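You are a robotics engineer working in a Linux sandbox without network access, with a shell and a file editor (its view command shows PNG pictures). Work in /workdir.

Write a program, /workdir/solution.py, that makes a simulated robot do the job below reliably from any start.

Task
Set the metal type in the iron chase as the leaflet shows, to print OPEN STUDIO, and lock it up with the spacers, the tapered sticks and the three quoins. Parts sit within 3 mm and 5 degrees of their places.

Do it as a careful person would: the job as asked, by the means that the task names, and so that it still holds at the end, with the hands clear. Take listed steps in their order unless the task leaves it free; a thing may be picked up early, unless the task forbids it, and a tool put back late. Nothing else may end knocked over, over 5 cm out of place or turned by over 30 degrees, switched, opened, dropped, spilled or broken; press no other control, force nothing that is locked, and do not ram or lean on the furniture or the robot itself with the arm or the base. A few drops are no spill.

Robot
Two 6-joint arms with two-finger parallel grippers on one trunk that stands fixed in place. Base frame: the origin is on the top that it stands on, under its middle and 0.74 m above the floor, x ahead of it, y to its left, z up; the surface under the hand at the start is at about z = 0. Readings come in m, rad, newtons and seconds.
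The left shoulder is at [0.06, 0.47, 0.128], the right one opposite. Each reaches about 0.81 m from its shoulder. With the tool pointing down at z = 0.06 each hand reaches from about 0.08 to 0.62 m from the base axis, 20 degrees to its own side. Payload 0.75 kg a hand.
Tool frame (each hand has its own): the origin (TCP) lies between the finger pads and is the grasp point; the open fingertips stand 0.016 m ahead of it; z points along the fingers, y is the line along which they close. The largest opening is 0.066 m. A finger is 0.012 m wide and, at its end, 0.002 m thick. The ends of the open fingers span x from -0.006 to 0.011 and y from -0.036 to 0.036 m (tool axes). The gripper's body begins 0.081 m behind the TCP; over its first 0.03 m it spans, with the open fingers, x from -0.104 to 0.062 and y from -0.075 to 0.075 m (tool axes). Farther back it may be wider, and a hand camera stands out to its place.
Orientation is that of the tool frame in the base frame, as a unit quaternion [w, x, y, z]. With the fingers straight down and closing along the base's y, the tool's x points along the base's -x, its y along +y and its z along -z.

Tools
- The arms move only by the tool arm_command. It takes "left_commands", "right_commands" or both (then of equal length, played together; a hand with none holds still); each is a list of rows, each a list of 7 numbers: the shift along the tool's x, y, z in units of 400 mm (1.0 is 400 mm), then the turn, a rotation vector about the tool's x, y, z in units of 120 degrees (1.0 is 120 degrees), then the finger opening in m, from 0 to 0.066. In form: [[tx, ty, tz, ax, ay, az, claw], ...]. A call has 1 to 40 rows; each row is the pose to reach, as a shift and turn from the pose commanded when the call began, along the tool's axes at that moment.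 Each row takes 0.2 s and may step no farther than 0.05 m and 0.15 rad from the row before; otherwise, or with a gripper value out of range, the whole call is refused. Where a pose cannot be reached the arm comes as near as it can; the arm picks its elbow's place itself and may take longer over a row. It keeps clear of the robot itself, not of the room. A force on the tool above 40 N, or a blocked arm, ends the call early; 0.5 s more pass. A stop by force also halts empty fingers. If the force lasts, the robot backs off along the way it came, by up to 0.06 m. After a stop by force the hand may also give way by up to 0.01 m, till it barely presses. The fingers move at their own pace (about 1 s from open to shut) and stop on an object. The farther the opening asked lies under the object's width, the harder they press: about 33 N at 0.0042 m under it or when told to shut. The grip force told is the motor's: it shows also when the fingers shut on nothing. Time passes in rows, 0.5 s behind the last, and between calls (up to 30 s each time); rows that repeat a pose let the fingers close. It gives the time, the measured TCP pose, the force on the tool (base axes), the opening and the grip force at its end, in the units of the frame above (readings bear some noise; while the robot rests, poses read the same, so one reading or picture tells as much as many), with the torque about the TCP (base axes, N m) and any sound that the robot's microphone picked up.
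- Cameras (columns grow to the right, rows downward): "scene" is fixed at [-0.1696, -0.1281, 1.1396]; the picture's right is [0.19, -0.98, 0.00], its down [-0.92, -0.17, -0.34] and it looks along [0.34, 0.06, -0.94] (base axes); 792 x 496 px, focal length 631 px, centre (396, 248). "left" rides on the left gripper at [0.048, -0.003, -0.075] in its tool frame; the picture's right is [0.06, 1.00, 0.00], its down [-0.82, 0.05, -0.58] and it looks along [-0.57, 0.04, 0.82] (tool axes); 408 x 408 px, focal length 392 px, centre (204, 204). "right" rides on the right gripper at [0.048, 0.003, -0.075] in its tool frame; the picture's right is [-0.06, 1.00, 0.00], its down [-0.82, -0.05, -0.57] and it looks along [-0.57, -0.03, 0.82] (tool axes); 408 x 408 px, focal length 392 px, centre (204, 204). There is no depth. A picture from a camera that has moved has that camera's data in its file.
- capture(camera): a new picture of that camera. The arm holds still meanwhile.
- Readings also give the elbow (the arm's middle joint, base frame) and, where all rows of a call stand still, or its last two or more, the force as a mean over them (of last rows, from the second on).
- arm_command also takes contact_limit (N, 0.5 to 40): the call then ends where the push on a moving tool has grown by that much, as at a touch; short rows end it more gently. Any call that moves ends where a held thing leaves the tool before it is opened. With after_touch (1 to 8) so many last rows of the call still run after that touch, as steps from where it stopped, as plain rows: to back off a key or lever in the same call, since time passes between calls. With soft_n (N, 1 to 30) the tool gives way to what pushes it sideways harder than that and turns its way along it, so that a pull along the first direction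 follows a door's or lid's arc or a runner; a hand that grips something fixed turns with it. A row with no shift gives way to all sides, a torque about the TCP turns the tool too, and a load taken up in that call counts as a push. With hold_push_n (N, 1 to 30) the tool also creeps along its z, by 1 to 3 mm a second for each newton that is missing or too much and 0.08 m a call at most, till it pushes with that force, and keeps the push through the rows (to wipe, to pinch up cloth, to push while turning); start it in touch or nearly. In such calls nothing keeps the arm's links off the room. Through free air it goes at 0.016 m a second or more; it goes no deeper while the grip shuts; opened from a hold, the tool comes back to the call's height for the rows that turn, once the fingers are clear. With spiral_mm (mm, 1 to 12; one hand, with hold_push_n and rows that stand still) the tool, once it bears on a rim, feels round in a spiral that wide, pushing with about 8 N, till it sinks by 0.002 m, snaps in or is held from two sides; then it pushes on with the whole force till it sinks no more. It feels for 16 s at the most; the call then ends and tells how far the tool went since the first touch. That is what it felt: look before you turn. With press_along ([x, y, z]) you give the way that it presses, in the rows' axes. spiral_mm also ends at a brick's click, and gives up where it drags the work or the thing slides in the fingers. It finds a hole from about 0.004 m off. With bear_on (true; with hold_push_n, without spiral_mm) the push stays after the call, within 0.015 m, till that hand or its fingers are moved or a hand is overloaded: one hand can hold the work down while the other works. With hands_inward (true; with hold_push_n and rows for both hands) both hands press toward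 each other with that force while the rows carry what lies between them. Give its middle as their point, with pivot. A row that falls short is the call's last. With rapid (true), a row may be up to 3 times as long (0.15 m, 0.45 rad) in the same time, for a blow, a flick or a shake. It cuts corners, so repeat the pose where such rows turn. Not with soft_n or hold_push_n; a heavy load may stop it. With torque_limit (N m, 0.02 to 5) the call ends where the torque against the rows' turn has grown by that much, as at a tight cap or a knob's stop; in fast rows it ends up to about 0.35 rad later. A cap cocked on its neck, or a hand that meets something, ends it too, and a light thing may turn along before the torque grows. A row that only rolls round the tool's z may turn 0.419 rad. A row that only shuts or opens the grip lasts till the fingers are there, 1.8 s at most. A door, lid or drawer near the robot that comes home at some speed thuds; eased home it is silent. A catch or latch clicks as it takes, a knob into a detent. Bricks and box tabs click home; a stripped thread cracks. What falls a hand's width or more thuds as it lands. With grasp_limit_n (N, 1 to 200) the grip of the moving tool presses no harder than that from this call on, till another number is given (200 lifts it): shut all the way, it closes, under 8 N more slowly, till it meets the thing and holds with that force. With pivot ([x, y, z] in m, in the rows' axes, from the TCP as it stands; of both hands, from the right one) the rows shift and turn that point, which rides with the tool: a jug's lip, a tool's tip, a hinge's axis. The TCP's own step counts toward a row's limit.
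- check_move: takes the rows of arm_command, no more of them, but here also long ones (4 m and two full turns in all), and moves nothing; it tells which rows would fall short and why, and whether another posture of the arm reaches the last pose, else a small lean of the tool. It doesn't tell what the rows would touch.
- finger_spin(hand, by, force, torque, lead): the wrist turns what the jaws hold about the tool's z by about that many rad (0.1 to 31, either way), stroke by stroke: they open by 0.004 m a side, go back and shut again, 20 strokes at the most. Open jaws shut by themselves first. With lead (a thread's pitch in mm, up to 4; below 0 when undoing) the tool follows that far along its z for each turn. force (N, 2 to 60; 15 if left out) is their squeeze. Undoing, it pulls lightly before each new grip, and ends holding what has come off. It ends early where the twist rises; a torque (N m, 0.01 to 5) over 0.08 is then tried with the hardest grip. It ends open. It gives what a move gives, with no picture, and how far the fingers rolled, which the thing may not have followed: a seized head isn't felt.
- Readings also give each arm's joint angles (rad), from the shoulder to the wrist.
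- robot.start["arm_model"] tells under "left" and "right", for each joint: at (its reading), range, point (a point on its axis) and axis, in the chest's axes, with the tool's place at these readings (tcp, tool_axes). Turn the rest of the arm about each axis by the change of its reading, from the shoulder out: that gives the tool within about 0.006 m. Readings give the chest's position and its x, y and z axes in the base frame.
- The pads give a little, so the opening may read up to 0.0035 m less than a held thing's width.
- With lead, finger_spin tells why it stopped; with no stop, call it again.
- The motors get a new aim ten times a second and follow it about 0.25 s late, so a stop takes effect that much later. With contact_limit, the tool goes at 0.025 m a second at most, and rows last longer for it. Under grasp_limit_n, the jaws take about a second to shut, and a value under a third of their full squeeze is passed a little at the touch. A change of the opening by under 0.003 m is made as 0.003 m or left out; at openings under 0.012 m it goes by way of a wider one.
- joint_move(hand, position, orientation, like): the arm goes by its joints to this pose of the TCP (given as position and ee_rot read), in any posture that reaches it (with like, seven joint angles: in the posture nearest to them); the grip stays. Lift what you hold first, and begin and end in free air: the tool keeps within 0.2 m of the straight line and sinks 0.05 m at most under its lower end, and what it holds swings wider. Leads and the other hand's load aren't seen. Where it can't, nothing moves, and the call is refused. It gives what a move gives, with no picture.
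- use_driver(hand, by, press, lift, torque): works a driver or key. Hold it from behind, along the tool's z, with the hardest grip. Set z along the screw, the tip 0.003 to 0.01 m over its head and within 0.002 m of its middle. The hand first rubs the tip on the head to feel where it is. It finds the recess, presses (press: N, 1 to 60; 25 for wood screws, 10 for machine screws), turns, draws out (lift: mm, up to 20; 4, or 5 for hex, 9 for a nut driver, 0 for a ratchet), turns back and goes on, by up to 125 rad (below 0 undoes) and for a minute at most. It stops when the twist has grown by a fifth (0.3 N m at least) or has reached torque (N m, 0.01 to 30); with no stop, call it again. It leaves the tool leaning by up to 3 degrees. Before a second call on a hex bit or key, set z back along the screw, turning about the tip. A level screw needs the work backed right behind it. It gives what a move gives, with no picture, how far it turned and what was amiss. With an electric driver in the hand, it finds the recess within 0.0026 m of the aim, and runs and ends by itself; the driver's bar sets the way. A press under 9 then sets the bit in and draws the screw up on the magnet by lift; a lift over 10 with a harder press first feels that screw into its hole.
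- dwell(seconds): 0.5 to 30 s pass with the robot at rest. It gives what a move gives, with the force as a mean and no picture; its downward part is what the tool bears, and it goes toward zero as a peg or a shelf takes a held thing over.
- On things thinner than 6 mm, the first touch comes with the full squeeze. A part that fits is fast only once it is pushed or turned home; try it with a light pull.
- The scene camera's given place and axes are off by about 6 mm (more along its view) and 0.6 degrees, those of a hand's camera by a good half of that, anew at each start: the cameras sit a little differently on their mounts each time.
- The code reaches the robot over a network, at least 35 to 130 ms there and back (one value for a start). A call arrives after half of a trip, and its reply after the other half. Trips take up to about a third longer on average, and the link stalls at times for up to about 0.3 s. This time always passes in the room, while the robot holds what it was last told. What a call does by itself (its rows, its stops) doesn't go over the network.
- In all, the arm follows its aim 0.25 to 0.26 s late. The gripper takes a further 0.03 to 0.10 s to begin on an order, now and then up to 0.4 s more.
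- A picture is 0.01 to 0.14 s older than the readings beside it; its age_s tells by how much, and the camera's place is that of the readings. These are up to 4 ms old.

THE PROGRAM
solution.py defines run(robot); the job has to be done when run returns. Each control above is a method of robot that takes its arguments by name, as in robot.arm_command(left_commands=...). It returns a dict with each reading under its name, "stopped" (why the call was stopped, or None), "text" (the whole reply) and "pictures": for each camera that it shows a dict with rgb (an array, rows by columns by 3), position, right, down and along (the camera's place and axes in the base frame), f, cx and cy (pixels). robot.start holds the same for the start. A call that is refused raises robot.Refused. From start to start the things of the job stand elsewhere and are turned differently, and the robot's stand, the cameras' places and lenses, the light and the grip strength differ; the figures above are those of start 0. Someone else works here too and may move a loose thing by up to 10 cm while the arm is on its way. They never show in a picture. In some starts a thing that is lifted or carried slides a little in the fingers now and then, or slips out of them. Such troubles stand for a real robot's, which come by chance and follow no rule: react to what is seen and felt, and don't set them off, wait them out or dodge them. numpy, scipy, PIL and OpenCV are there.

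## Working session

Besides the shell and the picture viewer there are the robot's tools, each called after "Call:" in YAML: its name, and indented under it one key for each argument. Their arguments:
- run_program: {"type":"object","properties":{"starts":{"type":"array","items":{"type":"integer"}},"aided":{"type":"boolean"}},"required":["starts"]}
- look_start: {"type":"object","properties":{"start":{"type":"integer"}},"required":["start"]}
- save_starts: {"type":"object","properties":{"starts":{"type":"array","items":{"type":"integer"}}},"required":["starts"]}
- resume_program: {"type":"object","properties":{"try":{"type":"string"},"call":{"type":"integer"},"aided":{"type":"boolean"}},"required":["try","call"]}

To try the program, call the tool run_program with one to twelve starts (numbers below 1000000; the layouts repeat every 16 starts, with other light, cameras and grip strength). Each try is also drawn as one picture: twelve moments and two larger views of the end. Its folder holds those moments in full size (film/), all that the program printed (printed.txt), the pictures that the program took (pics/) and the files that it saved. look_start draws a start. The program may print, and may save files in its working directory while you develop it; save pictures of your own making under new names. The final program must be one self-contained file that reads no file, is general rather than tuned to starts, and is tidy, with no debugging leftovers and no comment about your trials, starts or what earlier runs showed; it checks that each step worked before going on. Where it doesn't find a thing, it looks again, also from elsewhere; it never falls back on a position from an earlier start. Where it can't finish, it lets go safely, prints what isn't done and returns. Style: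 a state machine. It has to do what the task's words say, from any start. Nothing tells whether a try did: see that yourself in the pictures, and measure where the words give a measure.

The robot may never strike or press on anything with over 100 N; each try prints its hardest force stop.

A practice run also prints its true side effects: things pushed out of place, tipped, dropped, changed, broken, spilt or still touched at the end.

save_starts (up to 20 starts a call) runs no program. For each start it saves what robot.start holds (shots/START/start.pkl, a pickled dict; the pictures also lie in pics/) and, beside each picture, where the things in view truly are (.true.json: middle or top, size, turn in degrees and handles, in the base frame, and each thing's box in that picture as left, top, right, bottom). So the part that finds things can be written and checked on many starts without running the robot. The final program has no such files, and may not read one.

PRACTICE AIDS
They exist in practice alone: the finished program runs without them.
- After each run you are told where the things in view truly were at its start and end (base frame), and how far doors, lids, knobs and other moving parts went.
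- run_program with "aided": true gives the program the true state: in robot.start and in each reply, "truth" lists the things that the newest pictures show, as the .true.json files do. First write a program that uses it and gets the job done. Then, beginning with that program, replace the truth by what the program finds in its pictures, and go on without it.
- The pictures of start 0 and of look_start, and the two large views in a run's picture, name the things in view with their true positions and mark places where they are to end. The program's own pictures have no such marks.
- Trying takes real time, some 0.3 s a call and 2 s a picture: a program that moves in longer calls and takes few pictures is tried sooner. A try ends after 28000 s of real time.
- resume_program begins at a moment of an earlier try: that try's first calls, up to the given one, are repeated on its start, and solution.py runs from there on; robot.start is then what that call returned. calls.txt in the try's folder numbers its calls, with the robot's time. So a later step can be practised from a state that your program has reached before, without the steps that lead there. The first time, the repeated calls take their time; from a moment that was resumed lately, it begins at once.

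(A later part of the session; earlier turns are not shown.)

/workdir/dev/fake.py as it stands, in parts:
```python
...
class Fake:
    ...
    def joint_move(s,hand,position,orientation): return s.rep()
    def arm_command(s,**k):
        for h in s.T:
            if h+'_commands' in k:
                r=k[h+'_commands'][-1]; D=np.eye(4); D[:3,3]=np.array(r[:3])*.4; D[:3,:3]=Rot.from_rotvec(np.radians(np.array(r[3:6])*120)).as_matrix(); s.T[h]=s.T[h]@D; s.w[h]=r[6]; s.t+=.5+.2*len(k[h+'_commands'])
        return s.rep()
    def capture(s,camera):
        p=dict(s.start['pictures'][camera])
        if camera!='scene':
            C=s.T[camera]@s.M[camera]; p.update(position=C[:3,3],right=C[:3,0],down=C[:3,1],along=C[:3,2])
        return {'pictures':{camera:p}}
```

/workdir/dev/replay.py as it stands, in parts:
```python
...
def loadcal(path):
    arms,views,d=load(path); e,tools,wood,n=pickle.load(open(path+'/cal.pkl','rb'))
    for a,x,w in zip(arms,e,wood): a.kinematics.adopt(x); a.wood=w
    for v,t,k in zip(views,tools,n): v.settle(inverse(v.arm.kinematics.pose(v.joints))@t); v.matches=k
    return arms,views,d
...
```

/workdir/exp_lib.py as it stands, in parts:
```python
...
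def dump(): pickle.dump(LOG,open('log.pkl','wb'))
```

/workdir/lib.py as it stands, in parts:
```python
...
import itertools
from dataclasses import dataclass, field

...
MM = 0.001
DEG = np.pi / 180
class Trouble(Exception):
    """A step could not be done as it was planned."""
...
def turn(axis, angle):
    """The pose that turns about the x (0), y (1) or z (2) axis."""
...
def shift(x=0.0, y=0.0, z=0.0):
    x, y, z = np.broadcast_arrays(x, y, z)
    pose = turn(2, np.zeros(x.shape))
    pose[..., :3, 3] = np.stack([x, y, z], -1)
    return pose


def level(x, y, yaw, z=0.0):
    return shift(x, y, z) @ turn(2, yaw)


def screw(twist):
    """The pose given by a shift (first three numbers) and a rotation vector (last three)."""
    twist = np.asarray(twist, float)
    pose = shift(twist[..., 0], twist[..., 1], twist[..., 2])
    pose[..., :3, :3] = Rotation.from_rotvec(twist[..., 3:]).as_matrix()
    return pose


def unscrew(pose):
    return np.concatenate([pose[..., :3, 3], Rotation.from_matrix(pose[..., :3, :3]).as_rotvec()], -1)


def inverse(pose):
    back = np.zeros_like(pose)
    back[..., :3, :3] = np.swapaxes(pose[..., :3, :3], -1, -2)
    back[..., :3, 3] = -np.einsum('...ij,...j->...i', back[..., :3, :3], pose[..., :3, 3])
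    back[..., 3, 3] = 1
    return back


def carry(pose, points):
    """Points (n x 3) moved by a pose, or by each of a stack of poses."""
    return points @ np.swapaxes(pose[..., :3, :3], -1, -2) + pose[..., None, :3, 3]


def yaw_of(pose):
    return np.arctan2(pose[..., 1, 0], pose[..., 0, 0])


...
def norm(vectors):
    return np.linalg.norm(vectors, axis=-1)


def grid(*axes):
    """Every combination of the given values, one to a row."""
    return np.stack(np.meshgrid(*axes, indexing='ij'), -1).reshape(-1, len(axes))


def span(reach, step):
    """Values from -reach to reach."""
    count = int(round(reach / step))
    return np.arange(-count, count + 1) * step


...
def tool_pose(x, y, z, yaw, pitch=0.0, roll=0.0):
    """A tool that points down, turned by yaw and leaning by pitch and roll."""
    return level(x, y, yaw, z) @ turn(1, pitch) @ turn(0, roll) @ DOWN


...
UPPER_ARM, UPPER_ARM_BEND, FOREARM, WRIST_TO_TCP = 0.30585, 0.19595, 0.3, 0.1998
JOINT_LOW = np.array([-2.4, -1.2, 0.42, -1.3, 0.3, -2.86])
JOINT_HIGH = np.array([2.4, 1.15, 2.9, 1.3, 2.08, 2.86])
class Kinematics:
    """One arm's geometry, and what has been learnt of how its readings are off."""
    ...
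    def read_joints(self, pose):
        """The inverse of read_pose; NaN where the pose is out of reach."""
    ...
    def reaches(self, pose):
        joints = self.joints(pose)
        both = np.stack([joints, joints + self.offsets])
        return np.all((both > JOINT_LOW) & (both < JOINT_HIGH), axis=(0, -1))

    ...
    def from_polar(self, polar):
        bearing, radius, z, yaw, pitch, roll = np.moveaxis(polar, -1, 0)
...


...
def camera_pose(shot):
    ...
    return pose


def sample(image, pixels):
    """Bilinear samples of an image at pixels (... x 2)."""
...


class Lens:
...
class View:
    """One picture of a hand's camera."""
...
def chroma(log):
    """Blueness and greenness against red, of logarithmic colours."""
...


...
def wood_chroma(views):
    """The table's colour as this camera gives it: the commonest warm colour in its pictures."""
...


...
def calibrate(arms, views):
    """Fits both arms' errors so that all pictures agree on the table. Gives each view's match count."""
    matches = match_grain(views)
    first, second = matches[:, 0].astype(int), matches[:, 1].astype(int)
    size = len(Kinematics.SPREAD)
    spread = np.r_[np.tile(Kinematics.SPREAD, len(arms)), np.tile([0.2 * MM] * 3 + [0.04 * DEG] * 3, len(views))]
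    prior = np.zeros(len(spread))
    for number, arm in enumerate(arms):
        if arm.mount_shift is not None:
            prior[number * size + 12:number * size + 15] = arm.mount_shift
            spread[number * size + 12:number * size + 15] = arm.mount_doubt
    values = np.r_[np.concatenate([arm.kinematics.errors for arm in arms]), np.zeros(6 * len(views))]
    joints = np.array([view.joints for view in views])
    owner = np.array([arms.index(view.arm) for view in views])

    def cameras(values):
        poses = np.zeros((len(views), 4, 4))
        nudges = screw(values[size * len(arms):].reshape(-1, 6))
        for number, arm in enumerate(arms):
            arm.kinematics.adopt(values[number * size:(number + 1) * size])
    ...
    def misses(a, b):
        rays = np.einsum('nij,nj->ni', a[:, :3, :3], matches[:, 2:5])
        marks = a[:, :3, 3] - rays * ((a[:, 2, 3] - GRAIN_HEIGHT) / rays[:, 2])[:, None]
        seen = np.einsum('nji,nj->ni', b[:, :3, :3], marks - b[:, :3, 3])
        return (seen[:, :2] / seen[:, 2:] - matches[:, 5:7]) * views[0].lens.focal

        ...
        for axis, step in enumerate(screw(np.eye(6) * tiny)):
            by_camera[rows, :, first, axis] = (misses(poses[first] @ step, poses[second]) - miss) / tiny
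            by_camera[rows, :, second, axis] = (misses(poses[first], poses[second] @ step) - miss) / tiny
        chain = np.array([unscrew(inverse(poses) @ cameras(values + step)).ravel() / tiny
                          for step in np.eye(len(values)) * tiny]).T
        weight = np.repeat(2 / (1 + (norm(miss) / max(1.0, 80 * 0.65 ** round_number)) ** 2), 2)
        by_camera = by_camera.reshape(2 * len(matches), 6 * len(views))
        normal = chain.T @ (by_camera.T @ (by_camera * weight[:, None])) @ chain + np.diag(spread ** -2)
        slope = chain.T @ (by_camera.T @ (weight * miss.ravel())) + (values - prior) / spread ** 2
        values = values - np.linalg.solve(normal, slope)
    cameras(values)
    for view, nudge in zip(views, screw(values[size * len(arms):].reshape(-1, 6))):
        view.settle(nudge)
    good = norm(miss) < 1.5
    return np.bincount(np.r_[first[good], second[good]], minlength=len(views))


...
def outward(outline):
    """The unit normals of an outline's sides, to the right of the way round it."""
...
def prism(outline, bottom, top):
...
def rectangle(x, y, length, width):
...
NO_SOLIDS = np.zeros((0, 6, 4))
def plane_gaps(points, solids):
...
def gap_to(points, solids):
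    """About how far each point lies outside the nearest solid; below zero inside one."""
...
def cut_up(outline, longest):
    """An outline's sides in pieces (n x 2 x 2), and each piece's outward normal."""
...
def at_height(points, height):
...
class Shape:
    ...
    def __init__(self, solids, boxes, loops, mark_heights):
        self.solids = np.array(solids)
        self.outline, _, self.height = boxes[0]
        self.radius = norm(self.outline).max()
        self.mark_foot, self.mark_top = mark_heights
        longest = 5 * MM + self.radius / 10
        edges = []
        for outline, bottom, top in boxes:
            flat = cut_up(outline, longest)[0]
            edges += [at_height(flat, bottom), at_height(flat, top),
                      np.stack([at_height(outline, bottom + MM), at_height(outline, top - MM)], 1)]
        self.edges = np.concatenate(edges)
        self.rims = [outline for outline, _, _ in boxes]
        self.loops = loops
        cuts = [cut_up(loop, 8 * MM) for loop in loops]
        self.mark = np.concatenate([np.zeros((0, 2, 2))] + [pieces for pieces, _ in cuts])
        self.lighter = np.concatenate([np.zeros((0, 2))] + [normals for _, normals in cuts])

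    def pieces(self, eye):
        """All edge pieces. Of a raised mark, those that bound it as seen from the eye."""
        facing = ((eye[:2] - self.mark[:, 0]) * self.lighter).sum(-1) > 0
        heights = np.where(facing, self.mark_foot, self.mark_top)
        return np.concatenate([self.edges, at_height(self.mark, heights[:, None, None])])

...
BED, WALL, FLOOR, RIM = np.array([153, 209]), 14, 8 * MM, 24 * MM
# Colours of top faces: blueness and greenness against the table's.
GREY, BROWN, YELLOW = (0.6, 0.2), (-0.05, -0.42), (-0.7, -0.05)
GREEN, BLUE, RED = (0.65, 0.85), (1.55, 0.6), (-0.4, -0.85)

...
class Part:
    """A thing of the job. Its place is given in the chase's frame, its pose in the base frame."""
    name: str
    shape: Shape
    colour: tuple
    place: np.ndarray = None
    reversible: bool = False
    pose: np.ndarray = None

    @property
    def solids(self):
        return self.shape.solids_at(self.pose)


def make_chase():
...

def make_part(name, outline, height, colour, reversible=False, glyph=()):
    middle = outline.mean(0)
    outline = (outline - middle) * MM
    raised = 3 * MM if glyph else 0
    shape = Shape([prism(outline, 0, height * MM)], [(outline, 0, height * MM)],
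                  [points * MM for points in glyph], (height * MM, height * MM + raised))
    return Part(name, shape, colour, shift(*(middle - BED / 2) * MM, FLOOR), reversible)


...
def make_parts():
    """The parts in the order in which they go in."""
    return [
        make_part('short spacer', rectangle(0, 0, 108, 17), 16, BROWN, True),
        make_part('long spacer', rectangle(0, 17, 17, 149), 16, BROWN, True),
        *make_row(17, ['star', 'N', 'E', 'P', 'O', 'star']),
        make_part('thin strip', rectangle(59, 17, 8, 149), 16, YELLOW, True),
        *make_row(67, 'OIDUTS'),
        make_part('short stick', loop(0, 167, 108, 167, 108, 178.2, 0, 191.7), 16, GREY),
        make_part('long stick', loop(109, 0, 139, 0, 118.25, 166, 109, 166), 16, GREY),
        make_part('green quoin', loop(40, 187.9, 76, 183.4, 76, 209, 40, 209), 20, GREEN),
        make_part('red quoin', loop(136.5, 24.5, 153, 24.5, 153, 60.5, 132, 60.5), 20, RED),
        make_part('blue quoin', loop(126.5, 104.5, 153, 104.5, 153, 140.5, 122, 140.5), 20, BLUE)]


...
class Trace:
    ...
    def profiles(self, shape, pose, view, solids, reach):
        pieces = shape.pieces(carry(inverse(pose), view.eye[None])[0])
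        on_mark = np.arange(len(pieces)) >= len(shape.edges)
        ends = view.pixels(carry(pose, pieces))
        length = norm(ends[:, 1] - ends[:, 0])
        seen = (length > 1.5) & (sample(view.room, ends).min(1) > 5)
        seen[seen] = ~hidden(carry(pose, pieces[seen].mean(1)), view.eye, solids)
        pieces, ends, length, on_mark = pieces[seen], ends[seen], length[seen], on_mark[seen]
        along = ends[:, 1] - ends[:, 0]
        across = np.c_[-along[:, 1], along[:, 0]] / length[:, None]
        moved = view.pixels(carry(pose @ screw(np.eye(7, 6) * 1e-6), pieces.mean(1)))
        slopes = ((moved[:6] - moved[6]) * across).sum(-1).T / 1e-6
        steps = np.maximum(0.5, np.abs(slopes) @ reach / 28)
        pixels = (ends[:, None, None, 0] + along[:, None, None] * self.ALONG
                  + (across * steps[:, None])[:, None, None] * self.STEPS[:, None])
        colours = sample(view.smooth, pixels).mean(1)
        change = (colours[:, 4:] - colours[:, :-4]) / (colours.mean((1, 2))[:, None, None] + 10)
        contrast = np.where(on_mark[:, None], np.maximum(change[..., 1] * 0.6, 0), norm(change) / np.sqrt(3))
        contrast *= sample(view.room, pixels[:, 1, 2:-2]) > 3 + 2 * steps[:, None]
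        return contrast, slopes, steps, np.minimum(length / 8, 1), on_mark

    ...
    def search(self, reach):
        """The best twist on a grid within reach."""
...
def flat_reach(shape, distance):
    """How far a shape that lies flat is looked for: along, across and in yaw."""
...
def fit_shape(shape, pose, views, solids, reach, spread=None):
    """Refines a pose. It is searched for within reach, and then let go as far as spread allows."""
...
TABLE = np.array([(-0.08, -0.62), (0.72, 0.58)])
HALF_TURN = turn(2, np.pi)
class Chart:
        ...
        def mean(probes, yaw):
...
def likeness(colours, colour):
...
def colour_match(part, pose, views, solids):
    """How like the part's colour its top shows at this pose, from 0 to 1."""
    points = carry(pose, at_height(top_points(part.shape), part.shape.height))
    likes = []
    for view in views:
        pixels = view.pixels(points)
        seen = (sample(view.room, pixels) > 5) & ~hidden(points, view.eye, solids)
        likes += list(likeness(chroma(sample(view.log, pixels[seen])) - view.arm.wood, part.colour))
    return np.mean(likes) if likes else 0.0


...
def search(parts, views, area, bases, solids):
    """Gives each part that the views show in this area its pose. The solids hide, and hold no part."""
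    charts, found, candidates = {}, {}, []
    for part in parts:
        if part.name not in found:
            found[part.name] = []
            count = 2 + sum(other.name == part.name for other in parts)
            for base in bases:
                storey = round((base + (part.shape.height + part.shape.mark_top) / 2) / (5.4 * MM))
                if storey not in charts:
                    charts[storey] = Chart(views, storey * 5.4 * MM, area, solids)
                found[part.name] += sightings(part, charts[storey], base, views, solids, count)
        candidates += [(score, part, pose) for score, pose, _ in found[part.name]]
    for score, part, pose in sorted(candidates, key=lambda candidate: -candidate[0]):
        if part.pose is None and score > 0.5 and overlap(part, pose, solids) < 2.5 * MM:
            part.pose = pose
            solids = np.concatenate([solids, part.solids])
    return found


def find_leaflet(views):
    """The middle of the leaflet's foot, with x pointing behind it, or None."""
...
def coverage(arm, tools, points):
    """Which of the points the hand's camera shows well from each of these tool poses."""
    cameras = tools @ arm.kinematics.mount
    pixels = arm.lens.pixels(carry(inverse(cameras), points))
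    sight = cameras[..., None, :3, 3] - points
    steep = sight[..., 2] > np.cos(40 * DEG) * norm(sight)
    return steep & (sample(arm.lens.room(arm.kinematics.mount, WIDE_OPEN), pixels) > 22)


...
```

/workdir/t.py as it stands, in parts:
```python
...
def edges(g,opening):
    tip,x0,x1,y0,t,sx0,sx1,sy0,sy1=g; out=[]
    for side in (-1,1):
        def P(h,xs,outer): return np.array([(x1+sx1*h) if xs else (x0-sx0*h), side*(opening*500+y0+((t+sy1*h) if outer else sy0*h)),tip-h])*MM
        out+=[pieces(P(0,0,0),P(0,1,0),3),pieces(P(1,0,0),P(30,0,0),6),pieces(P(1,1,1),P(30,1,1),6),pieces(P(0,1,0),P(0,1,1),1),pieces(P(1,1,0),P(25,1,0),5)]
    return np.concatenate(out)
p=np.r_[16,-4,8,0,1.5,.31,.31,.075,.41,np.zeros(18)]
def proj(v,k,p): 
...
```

View /workdir/view/a.png

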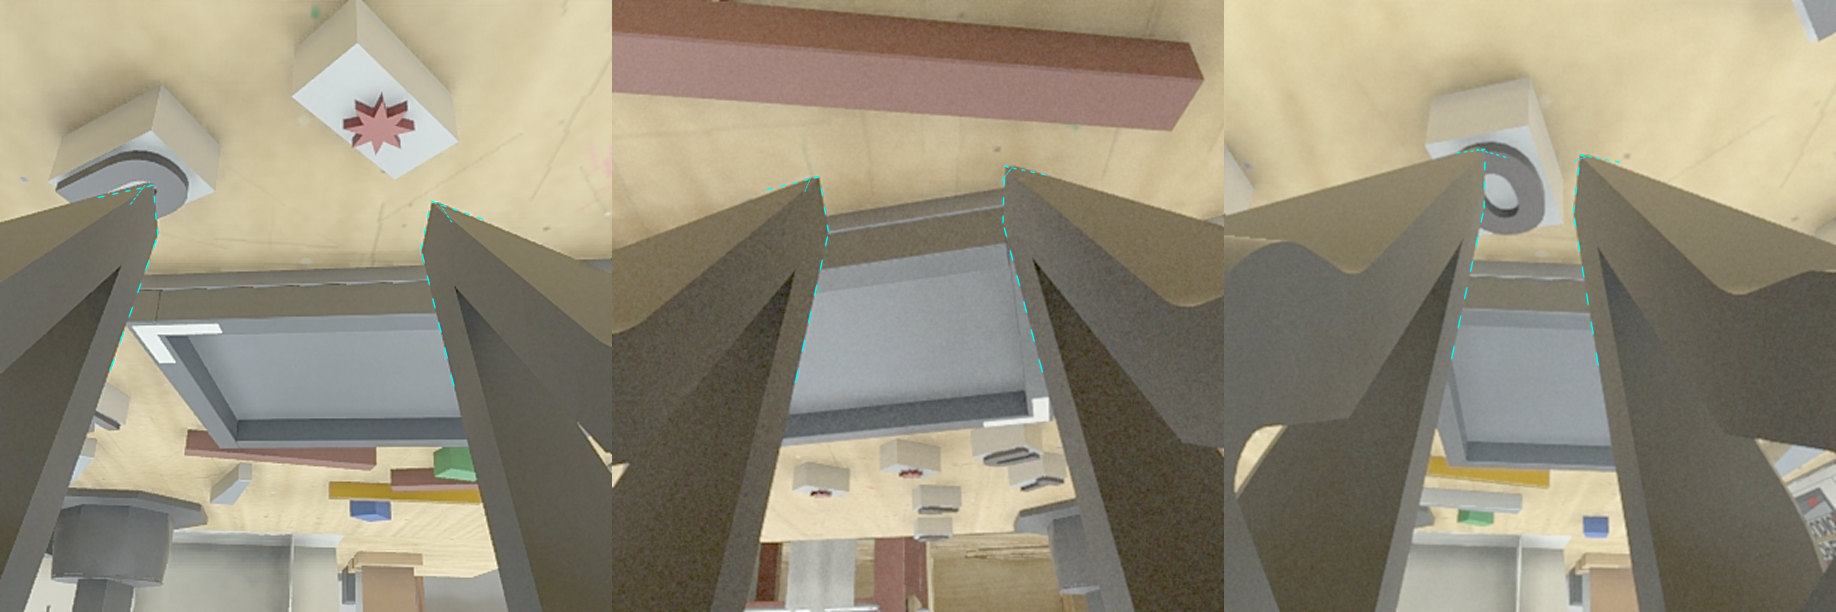

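```bash
cd /workdir && sed -i 's/pieces(P(1,1,1),P(30,1,1),6)/pieces(P(1,1,1),P(40,1,1),10)/; s/pieces(P(1,1,0),P(25,1,0),5)/pieces(P(1,1,0),P(40,1,0),10)/; s/p=np.r_\[16,-4,8,0,1.5,.31,.31,.075,.41/p=np.r_[16,-1.5,8.6,0,1.4,.36,.235,.1,.41/' t.py && python3 t.py
```

```text
[15.909 -1.412  8.588 -0.097  1.622  0.371  0.189  0.105  0.469] 0.26068640223836176
[[-0.022  0.143  0.282]
 [-0.009 -0.059  0.33 ]
 [ 0.078  0.262 -0.65 ]
 [ 0.046 -0.071  0.224]
 [-0.029  0.031 -0.417]
 [-0.062 -0.106 -0.157]]
```

View /workdir/view/a.png

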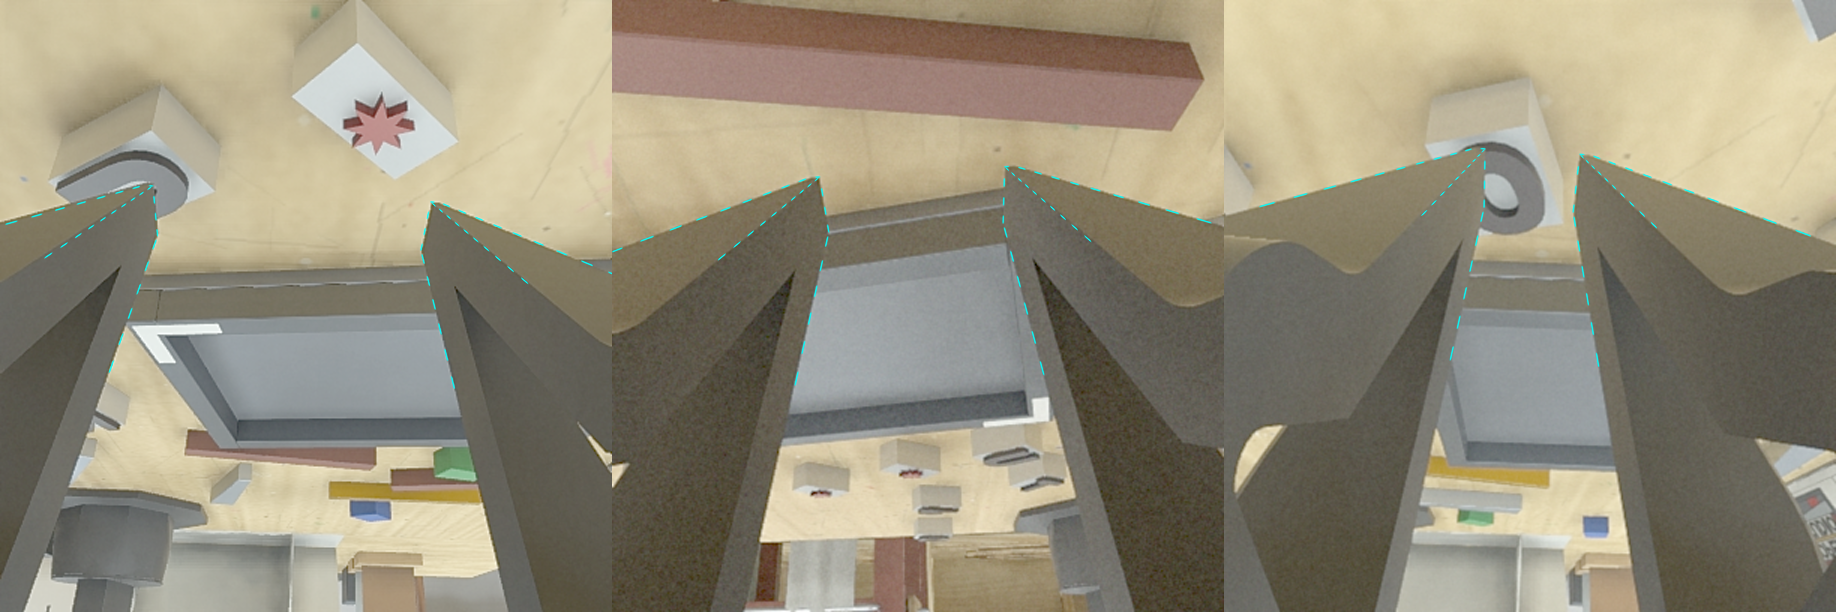

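```bash
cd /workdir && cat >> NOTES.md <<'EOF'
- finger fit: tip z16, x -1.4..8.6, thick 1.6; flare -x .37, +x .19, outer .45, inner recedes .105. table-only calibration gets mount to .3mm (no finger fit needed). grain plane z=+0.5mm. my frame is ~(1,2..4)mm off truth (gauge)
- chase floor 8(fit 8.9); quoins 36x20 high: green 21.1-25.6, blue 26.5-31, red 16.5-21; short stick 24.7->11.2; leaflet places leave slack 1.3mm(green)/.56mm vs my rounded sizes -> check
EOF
cat > src/30_grip.py <<'EOF'
# ---------------------------------------------------------------------------------------------
# The gripper's shape, in the tool frame
# ---------------------------------------------------------------------------------------------

WIDE_OPEN = 0.066
FINGERTIPS = shift(3.6 * MM, 0, 16 * MM)
# Cuts through a finger: height over its tip, its x from and to, its y (beyond the tip's inner face) from and to.
FINGER_CUTS = np.array([[0, -1.4, 8.6, 0, 1.6], [48, -19.2, 17.7, 5, 23.2], [53, -21, 28, 5.5, 26],
                        [74, -28, 31, 7.5, 27]]) * MM
# Balls that hold the hand: x, y, z, radius.
BODY_BALLS = np.array([
    [0, 0, -0.095, 0.04], [0.012, 0.058, -0.095, 0.027], [-0.012, 0.058, -0.095, 0.027],
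    [0.012, -0.058, -0.095, 0.027], [-0.012, -0.058, -0.095, 0.027], [0.052, 0, -0.08, 0.016],
    [-0.088, 0, -0.125, 0.036], [-0.05, 0, -0.14, 0.025], [0, 0, -0.15, 0.04], [0, 0, -0.2, 0.045]])
HAND_BALLS = np.r_[BODY_BALLS, [[0, 0.04, -0.05, 0.028], [0, -0.04, -0.05, 0.028],
                                [0.002, 0.034, -0.005, 0.014], [0.002, -0.034, -0.005, 0.014]]]


def finger_corners(side, opening):
    """The four corners of each cut through a finger (cuts x 4 x 3)."""
    return np.array([[(x, side * (opening / 2 + y), FINGERTIPS[2, 3] - height)
                      for x, y in ((x0, y0), (x1, y0), (x1, y1), (x0, y1))] for height, x0, x1, y0, y1 in FINGER_CUTS])


def finger_points(opening):
    """Points all over the lower parts of both fingers."""
    points = []
    for side in (-1, 1):
        tip, root = finger_corners(side, opening)[:2]
        cuts = tip + (root - tip) * np.r_[np.linspace(0, 0.56, 19), 0.65, 0.75, 0.87, 1][:, None, None]
        points += [cuts, (cuts + np.roll(cuts, 1, 1)) / 2]
    return np.concatenate(points).reshape(-1, 3)


EOF
python3 - <<'EOF'
p='src/45_calib.py'; s=open(p).read()
s=s.replace("""    prior = np.zeros(len(spread))
    for number, arm in enumerate(arms):
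        if arm.mount_shift is not None:
            prior[number * size + 12:number * size + 15] = arm.mount_shift
            spread[number * size + 12:number * size + 15] = arm.mount_doubt
""","").replace("(values - prior) / spread ** 2","values / spread ** 2"); open(p,'w').write(s)

p='src/50_shapes.py'; s=open(p).read()
s=s.replace("""        edges = []
        for outline, bottom, top in boxes:
            flat = cut_up(outline, longest)[0]
            edges += [at_height(flat, bottom), at_height(flat, top),
                      np.stack([at_height(outline, bottom + MM), at_height(outline, top - MM)], 1)]
        self.edges = np.concatenate(edges)
""","""        edges, weights = [], []
        for outline, bottom, top in boxes:
            flat, normals = cut_up(outline, longest)
            per_side = (normals @ normals.T > 0.99).sum(1)
            edges += [at_height(flat, bottom), at_height(flat, top),
                      np.stack([at_height(outline, bottom + MM), at_height(outline, top - MM)], 1)]
            weights += [np.sqrt(3 / per_side) * 0.7, np.sqrt(3 / per_side) * 1.3, np.ones(4)]
        self.edges = np.concatenate(edges)
""").replace("""
    def pieces(self, eye):""","""        self.weights = np.concatenate(weights + [np.ones(len(self.mark))])

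    def pieces(self, eye):""")
open(p,'w').write(s)
p='src/56_fit.py'; s=open(p).read()
s=s.replace("np.minimum(length / 8, 1), on_mark","shape.weights[seen] * np.minimum(length / 8, 1), on_mark"); open(p,'w').write(s)
p='src/52_parts.py'; s=open(p).read()
s=s.replace("(0.6, 0.2), (-0.05, -0.42), (-0.7, -0.05)","(0.58, 0.18), (0.0, -0.28), (-0.38, 0.0)").replace("(0.65, 0.85), (1.55, 0.6), (-0.4, -0.85)","(0.68, 0.77), (1.43, 0.5), (-0.36, -0.69)")
open(p,'w').write(s)
p='src/57_search.py'; s=open(p).read()
s=s.replace("""        likes += list(likeness(chroma(sample(view.log, pixels[seen])) - view.arm.wood, part.colour))
    return np.mean(likes) if likes else 0.0""","""        if seen.any():
            likes.append(likeness(chroma(sample(view.log, pixels[seen])) - view.arm.wood, part.colour).mean())
    return max(likes)""").replace("    likes = []\n","    likes = [0.0]\n")
s=s.replace("""    for score, part, pose in sorted(candidates, key=lambda candidate: -candidate[0]):
""","""    # A short bar also fits on a long one, so the longer things claim their places first.
    for score, part, pose in sorted(candidates, key=lambda candidate: -candidate[0] - 5 * candidate[1].shape.radius):
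""")
open(p,'w').write(s)
EOF
cat > src/55_room.py <<'EOF'
# ---------------------------------------------------------------------------------------------
# Clearance from the big things, and ways between poses
# ---------------------------------------------------------------------------------------------

class Room:
    """The things that stand taller than the parts: the post, the arms' feet and the leaflet."""

    LEAFLET_LEAN, LEAFLET_HALF = 17 * DEG, 0.22
    NEXT_BENCH = -0.665
    TALLEST_PART = 0.036

    def __init__(self, arms):
        # Upright cylinders: x, y, radius, top.
        self.cylinders = [(0, 0, 0.05, 0.06), (0, 0, 0.036, 1.0)]
        for arm in arms:
            x, y, _ = arm.kinematics.shoulder
            self.cylinders += [(x, y, 0.106, 0.02), (x, y, 0.072, 0.085), (x, y, 0.058, 0.175), (x - 0.12, y, 0.06, 0.06)]
        # The middle of the leaflet's foot, with x pointing behind it. Till it is found, all the far side is shunned.
        self.leaflet, self.leaflet_half = level(0.475, 0, 0), 0.36

    def set_leaflet(self, pose):
        self.leaflet, self.leaflet_half = pose, self.LEAFLET_HALF

    @property
    def solids(self):
        """The leaflet, a tent."""
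        tent = prism(rectangle(0, -self.leaflet_half, 0.25, 2 * self.leaflet_half), 0, 0.3)
        tent[3] = tent[3] @ turn(1, -self.LEAFLET_LEAN)
        return tent[None] @ inverse(self.leaflet)

    def distance(self, points):
        x, y, z = np.moveaxis(points, -1, 0)
        gaps = [y - self.NEXT_BENCH + np.maximum(0, z - 0.3), gap_to(points, self.solids)]
        for cx, cy, radius, top in self.cylinders:
            out, up = np.hypot(x - cx, y - cy) - radius, z - top
            gaps.append(np.minimum(np.maximum(out, up), 0) + np.hypot(np.maximum(out, 0), np.maximum(up, 0)))
        return np.min(gaps, 0)

    def clearance(self, poses, balls=HAND_BALLS):
        """The least gap between the hand (or these balls of the tool frame) and the big things."""
        return (self.distance(carry(poses, balls[:, :3])) - balls[:, 3]).min(-1)

    def strain(self, arm, poses):
        """How awkward each tool pose is for the arm; infinite where it must not work."""
        joints = arm.kinematics.joints(poses)
        slack = np.minimum(joints - JOINT_LOW - (0, 0, 0.15, 0, 0, 0), JOINT_HIGH - joints).min(-1)
        gap = self.clearance(poses)
        lowest = (carry(poses, BODY_BALLS[:, :3])[..., 2] - BODY_BALLS[:, 3]).min(-1)
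        past_post = (-arm.side * joints[..., 0] > 85 * DEG) & (norm(poses[..., :3, 3] - arm.kinematics.shoulder) > 0.45)
        usable = arm.kinematics.reaches(poses) & (slack > 0.04) & (gap > 5 * MM) & (lowest > self.TALLEST_PART) & ~past_post
        return np.where(usable, 4 * np.maximum(0, 0.25 - slack) + 100 * np.maximum(0, 0.018 - gap), np.inf)

    def way(self, arm, goal, balls, margin=0.012):
        """Tool poses, one to a row, from where the arm is to the goal."""
        kinematics, start = arm.kinematics, arm.goal
        first, last = kinematics.polar(start), kinematics.polar(goal)
        ends = self.clearance(np.array([start, goal]), balls)

        def attempt(stops):
            poses = []
            for a, b in zip(stops, stops[1:]):
                change = np.abs(b - a)
                length = np.hypot(change[0] * max(a[1], b[1]), norm(change[1:3]))
                twist = np.hypot(abs(b[0] + b[3] - a[0] - a[3]), norm(change[4:]))
                rows = int(max(length / 0.042, twist / 0.13)) + 1
                poses.append(kinematics.from_polar(a + np.outer(np.arange(1, rows + 1) / rows, b - a)))
            poses = np.concatenate(poses)
            rows = np.arange(len(poses))
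            needed = np.minimum(margin, np.minimum(ends[0] + 0.002 * rows, ends[1] + 0.002 * rows[::-1]) - 0.001)
            free = kinematics.reaches(poses[:-1]).all() and (self.clearance(poses, balls) >= needed).all()
            return poses if free else None

        poses = attempt([first, last])
        if poses is not None:
            return poses
        lowest = max(first[2], last[2])
        bearings = np.r_[np.linspace(first[0], last[0], 3), -arm.side * np.array([15, 40, 60]) * DEG]
        places = grid(bearings, [0.24, 0.3, 0.36, 0.42, 0.48], [lowest, lowest + 0.05])
        detours = norm((places - first[:3]) * (0.4, 1, 1)) + norm((places - last[:3]) * (0.4, 1, 1))
        for place in places[np.argsort(detours)]:
            for turns in ([(first[3:] + last[3:]) / 2], [first[3:], last[3:]]):
                poses = attempt([first, *[np.r_[place, turned] for turned in turns], last])
                if poses is not None:
                    return poses
        raise Trouble(f'no free way for the {arm.hand} hand')


EOF
cat > src/60_arm.py <<'EOF'
# ---------------------------------------------------------------------------------------------
# Moving an arm
# ---------------------------------------------------------------------------------------------

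class Arm:
    """Moves one arm to true poses, allowing for its calibration, its sag and its joints' friction."""

    IDLE_FRICTION = np.array([2.4, 1.3, 2.2, 2.8, 2.8, 3.3]) * 1e-3

    def __init__(self, robot, hand):
        self.robot, self.hand = robot, hand
        self.side = 1 if hand == 'left' else -1
        start, shot = robot.start, robot.start['pictures'][hand]
        self.lens = Lens(shot)
        shoulder = np.add(start['arm_model'][hand]['point'][1], (0, 0, start['chest position'][2]))
        self.kinematics = Kinematics(shoulder, inverse(self.read_pose(start)) @ camera_pose(shot))
        self.wood = None
        self.opening = WIDE_OPEN
        self.take(start)
        self.lose_aim()

    def read_pose(self, reply):
        w, x, y, z = reply[f'{self.hand}_ee_rot']
        pose = shift(*reply[f'{self.hand}_position'])
        pose[:3, :3] = Rotation.from_quat([x, y, z, w]).as_matrix()
        return pose

    def take(self, reply):
        self.read = self.read_pose(reply)
        self.joints = self.kinematics.read_joints(self.read)
        self.width = reply[f'{self.hand}_width']
        self.force = np.array(reply[f'{self.hand}_ft_force'])

    def lose_aim(self):
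        """Notes that the commanded pose is known only roughly, as after a stop."""
        self.aim, self.wanted, self.aim_known = self.read, self.joints, False
        self.heading, self.bias = np.zeros((2, 6))

    def fix_aim(self):
        """Makes the commanded pose known exactly, by commanding it outright. Only in free air."""
        x, y, z, w = Rotation.from_matrix(self.aim[:3, :3]).as_quat()
        try:
            self.take(self.robot.joint_move(hand=self.hand, position=self.aim[:3, 3].tolist(),
                                            orientation=[float(part) for part in (w, x, y, z)]))
            self.aim_known = True
        except self.robot.Refused:
            pass

    @property
    def pose(self):
        return self.kinematics.pose(self.joints)

    @property
    def goal(self):
        return self.kinematics.pose(self.wanted)

    @property
    def miss(self):
        """From where the fingertips are to where they should be."""
        return (self.goal @ FINGERTIPS - self.pose @ FINGERTIPS)[:3, 3]

    def aim_for(self, joints):
        """The pose to command so that the joints, moving as they last did, come to rest here."""
        upper, fore = np.sin(joints[1] + UPPER_ARM_BEND), np.sin(joints[1] + joints[2])
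        sag = np.array([0, 0.0142 * upper + 0.0111 * fore, 0.0081 * fore, 0, 0, 0])
        return self.kinematics.read_pose(joints - sag + self.heading * (self.IDLE_FRICTION + 0.65 * np.abs(sag)) + self.bias)

    def follow(self, poses, opening=None, **options):
        """Runs the tool through true poses, one to a row. Gives why it stopped, or None."""
        rows = self.kinematics.joints(np.array(poses))
        if np.isnan(rows).any():
            raise Trouble('a pose is out of reach')
        aims = []
        for joints in rows:
            self.heading = np.clip(self.heading + (joints - self.wanted) / 0.002, -1, 1)
            self.wanted = joints
            aims.append(self.aim_for(joints))
        return self.send(aims, opening, **options)

    def glide(self, goal, step=0.012, **options):
        """Moves along a straight line, and eases in."""
        start = self.goal
        change = unscrew(inverse(start) @ goal)
        rows = int(max(norm(change[:3]) / step, norm(change[3:]) / 0.08)) + 1
        shares = np.r_[np.arange(1, rows) / rows, 1 - 0.25 / rows, 1]
        return self.follow(start @ screw(np.outer(shares, change)), **options)

    def trim(self, sideways=1.0 * MM, upright=2.0 * MM):
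        """Corrects the aim till the fingertips are this near to their goal."""
        for _ in range(4):
            if norm(self.miss[:2]) < sideways and abs(self.miss[2]) < upright:
                break
            errors = np.clip(self.wanted - self.joints, -0.015, 0.015)
            self.bias += errors * np.where(errors * self.heading > 0, 0.7, 0.35)
            self.heading = np.where(np.abs(errors) > 0.003, np.sign(errors), self.heading)
            self.send([self.aim_for(self.wanted)])

    def grip(self, opening):
        self.send([self.aim], opening)

    def send(self, aims, opening=None, **options):
        """Sends commanded poses in as many calls as it takes. Gives why it stopped, or None."""
        self.opening = self.opening if opening is None else opening
        rows = []
        for last, aim in zip([self.aim] + aims, aims):
            step = unscrew(inverse(last) @ aim)
            parts = int(max(norm(step[:3]) / 0.049, norm(step[3:]) / 0.148)) + 1
            rows += [last @ screw(step * part / parts) for part in range(1, parts + 1)]
        while rows:
            steps = unscrew(inverse(self.aim) @ np.array(rows[:40]))
            far = np.flatnonzero((norm(steps[:, :3]) > 0.39) | (norm(steps[:, 3:]) > 2.05))
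            steps = steps[:far[0]] if len(far) else steps
            commands = np.c_[steps[:, :3] / 0.4, steps[:, 3:] / (120 * DEG), np.full(len(steps), self.opening)]
            reply = self.robot.arm_command(**{f'{self.hand}_commands': commands.round(9).tolist()}, **options)
            self.take(reply)
            if reply['stopped']:
                self.lose_aim()
                return reply['stopped']
            self.aim, rows = rows[len(steps) - 1], rows[len(steps):]
        return None

    def look(self):
        return View(self, self.robot.capture(camera=self.hand)['pictures'][self.hand])


EOF
cat > src/70_survey.py <<'EOF'
# ---------------------------------------------------------------------------------------------
# The bench: what is known of the things on it, and how the arms get about and look at them
# ---------------------------------------------------------------------------------------------

TABLE_CELLS = at_height(grid(np.arange(-0.04, 0.67, 0.02), np.arange(-0.6, 0.57, 0.02)), 0.01)
# Heights, yaws and pitches of the survey's pictures: varied, so that they calibrate the arm well.
SURVEY_STANCES = [(0.21, 0, -10), (0.21, 50, 10), (0.2, 100, -15), (0.15, 145, 15), (0.21, 90, 15), (0.21, 30, -20),
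                  (0.21, -20, 10), (0.2, -70, -15), (0.21, -110, 10), (0.15, -145, -10), (0.21, -60, -5),
                  (0.21, 0, -15), (0.11, 20, 20), (0.1, -10, -10)]
FREE_HEIGHT = 0.05


def coverage(arm, tools, points, border=22):
    """Which of the points the hand's camera shows well from each of these tool poses."""
    cameras = tools @ arm.kinematics.mount
    pixels = arm.lens.pixels(carry(inverse(cameras), points))
    sight = cameras[..., None, :3, 3] - points
    steep = sight[..., 2] > np.cos(40 * DEG) * norm(sight)
    return steep & (sample(arm.lens.room(arm.kinematics.mount, WIDE_OPEN), pixels) > border)


def raised(tool, height=FREE_HEIGHT):
    """A tool pose moved straight up till the fingertips are at this height."""
    return shift(z=np.maximum(0, height - (tool @ FINGERTIPS)[..., 2, 3])) @ tool


class Bench:
    def __init__(self, robot):
        self.arms = [Arm(robot, 'left'), Arm(robot, 'right')]
        self.room = Room(self.arms)
        self.chase, self.parts = make_chase(), make_parts()
        self.parked = set()

    def solids(self, *but):
        return np.concatenate([self.room.solids] + [thing.solids for thing in [self.chase] + self.parts
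                                                    if thing.pose is not None and thing not in but])

    def in_chase(self, part):
        if part.pose is None or self.chase.pose is None:
            return False
        *across, height = (inverse(self.chase.pose) @ part.pose)[:3, 3]
        return (np.abs(across) < BED / 2 * MM).all() and abs(height - FLOOR) < 2 * MM

    # Getting about

    def travel(self, arm, goal, opening=None, load=np.zeros((0, 4))):
        """Takes a hand through free air, after the other hand has got out of the way."""
        for other in self.arms:
            if other is not arm:
                self.park(other)
        self.parked.discard(arm)
        self.move(arm, goal, opening, load)

    def move(self, arm, goal, opening, load):
        if not arm.aim_known:
            arm.fix_aim()
        arm.bias = np.zeros(6)
        poses = list(self.room.way(arm, goal, np.r_[HAND_BALLS, load]))
        before = poses[-2] if len(poses) > 1 else arm.goal
        easing = before @ screw(unscrew(inverse(before) @ goal) * 0.8)
        stopped = arm.follow(poses[:-1] + [easing, goal, goal], opening)
        if stopped:
            raise Trouble(f'the {arm.hand} hand was stopped on its way: {stopped}')

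    def park(self, arm):
        if arm not in self.parked:
            rest = arm.kinematics.from_polar(np.array([-arm.side * 4 * DEG, 0.28, 0.2, 0, 0, 0]))
            self.move(arm, rest, WIDE_OPEN, np.zeros((0, 4)))
            self.parked.add(arm)

    # Looking over the table

    def outlook(self, arm, worth, heights, yaws, pitches):
        """The tool pose that shows most of the table's cells by their worth, or None."""
        polar = grid(-arm.side * np.arange(-12, 110, 5) * DEG, np.arange(0.16, 0.62, 0.03), heights,
                     np.multiply(yaws, DEG), np.multiply(pitches, DEG), [0])
        tools = arm.kinematics.from_polar(polar)
        free = arm.kinematics.reaches(tools) & (self.room.clearance(tools) > 0.03) & (arm.side * tools[:, 1, 3] > -0.06)
        gains = coverage(arm, tools[free], TABLE_CELLS[worth > 0]) @ worth[worth > 0]
        effort = np.abs(polar[free] - arm.kinematics.polar(arm.goal)) @ (2, 5, 5, 1.5, 1.5, 1.5)
        return tools[free][np.argmax(gains / (12 + effort))] if gains.max(initial=0) > 2 else None

    def survey(self, arm):
        """Pictures of an arm's side of the table."""
        away = norm(TABLE_CELLS[:, :2] - arm.kinematics.shoulder[:2])
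        worth = 1.0 * ((away < 0.62) & (away > 0.1) & (arm.side * TABLE_CELLS[:, 1] > -0.1))
        worth[self.room.distance(TABLE_CELLS) < 0] *= 0.4
        views = []
        for height, yaw, pitch in SURVEY_STANCES:
            tool = self.outlook(arm, worth + 0.02 * (worth > 0), [height], [yaw], [pitch])
            if tool is not None:
                self.travel(arm, tool, WIDE_OPEN)
                views.append(arm.look())
                worth[coverage(arm, tool, TABLE_CELLS)] *= 0.25
        arm.wood = wood_chroma(views)
        return views

    def scan(self, worth, height):
        """Yields pictures, each of as many as it can of the table's cells that are still worth seeing."""
        worth = worth * (self.room.distance(TABLE_CELLS) > 0.01)
        for arm in sorted(self.arms, key=lambda arm: -arm.side * (worth @ TABLE_CELLS[:, 1])):
            for _ in range(14):
                tool = self.outlook(arm, worth, [height], range(-135, 136, 45), [-30, -10, 15])
                if tool is None:
                    break
                self.travel(arm, tool, WIDE_OPEN)
                worth[coverage(arm, tool, TABLE_CELLS, 40)] = 0
                yield arm.look()

    # Measuring one thing

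    def close_up(self, arm, part):
        """The best tool pose from which to measure a part, or None."""
        shape = part.shape
        rim = carry(part.pose, at_height(cut_up(shape.outline, shape.radius / 3)[0][:, 0], shape.height))
        yaw, pitch, distance, angle = grid(np.arange(-180, 180, 20) * DEG, span(30, 10) * DEG, [0.16, 0.2, 0.24],
                                           np.array([17, 24]) * DEG).T
        tools = tool_pose(0, 0, 0, yaw, pitch)
        target = arm.kinematics.mount[:3, 3] + distance[:, None] * np.c_[-np.sin(angle), 0 * angle, np.cos(angle)]
        tools[:, :3, 3] = rim.mean(0) - np.einsum('nij,nj->ni', tools[:, :3, :3], target)
        sight = (tools @ arm.kinematics.mount)[:, :3, 3] - rim.mean(0)
        effort = np.abs(arm.kinematics.joints(tools) - arm.wanted) @ (1, 1, 1, 0.5, 0.5, 0.5)
        costs = (self.room.strain(arm, tools) + 10 * (1 - coverage(arm, tools, rim, 18).mean(1))
                 + 12 * (1 - sight[:, 2] / distance) + 6 * distance + np.nan_to_num(effort))
        costs[(tools @ FINGERTIPS)[:, 2, 3] < FREE_HEIGHT] = np.inf
        return tools[costs.argmin()] if costs.min() < 9 else None

    def measure_chase(self, view):
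        """Brings the chase's pose, and with it that of the parts in it, up to date. False if it is not there."""
        chase = self.chase
        fit = fit_shape(chase.shape, chase.pose, [view], self.solids(chase), flat_reach(chase.shape, 4 * MM))
        note('chase', fit, chase.pose)
        if np.isnan(fit.body) or fit.body < 0.5:
            return bool(np.isnan(fit.body))
        for part in [part for part in self.parts if self.in_chase(part)]:
            part.pose = fit.pose @ inverse(chase.pose) @ part.pose
        chase.pose = fit.pose
        return True

    def measure(self, part, view, distance):
        """Brings a part's pose up to date. False if it does not show within that distance."""
        solids = self.solids(part)
        fit = fit_shape(part.shape, part.pose, [view], solids, flat_reach(part.shape, distance))
        colour = colour_match(part, fit.pose, [view], solids)
        note(part.name, fit, part.pose, colour)
        found = fit.score * min(1, 0.6 + colour) > 0.5
        if found:
            part.pose = fit.pose
        return found


EOF
cat > src/75_plan.py <<'EOF'
# ---------------------------------------------------------------------------------------------
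# Planning grasps, places to put down, and pushes
# ---------------------------------------------------------------------------------------------

LET_GO = 4.5 * MM
CARRY_HEIGHT = 0.046


def centroid(outline):
    following = np.roll(outline, -1, 0)
    areas = outline[:, 0] * following[:, 1] - outline[:, 1] * following[:, 0]
    return areas @ (outline + following) / (3 * areas.sum())
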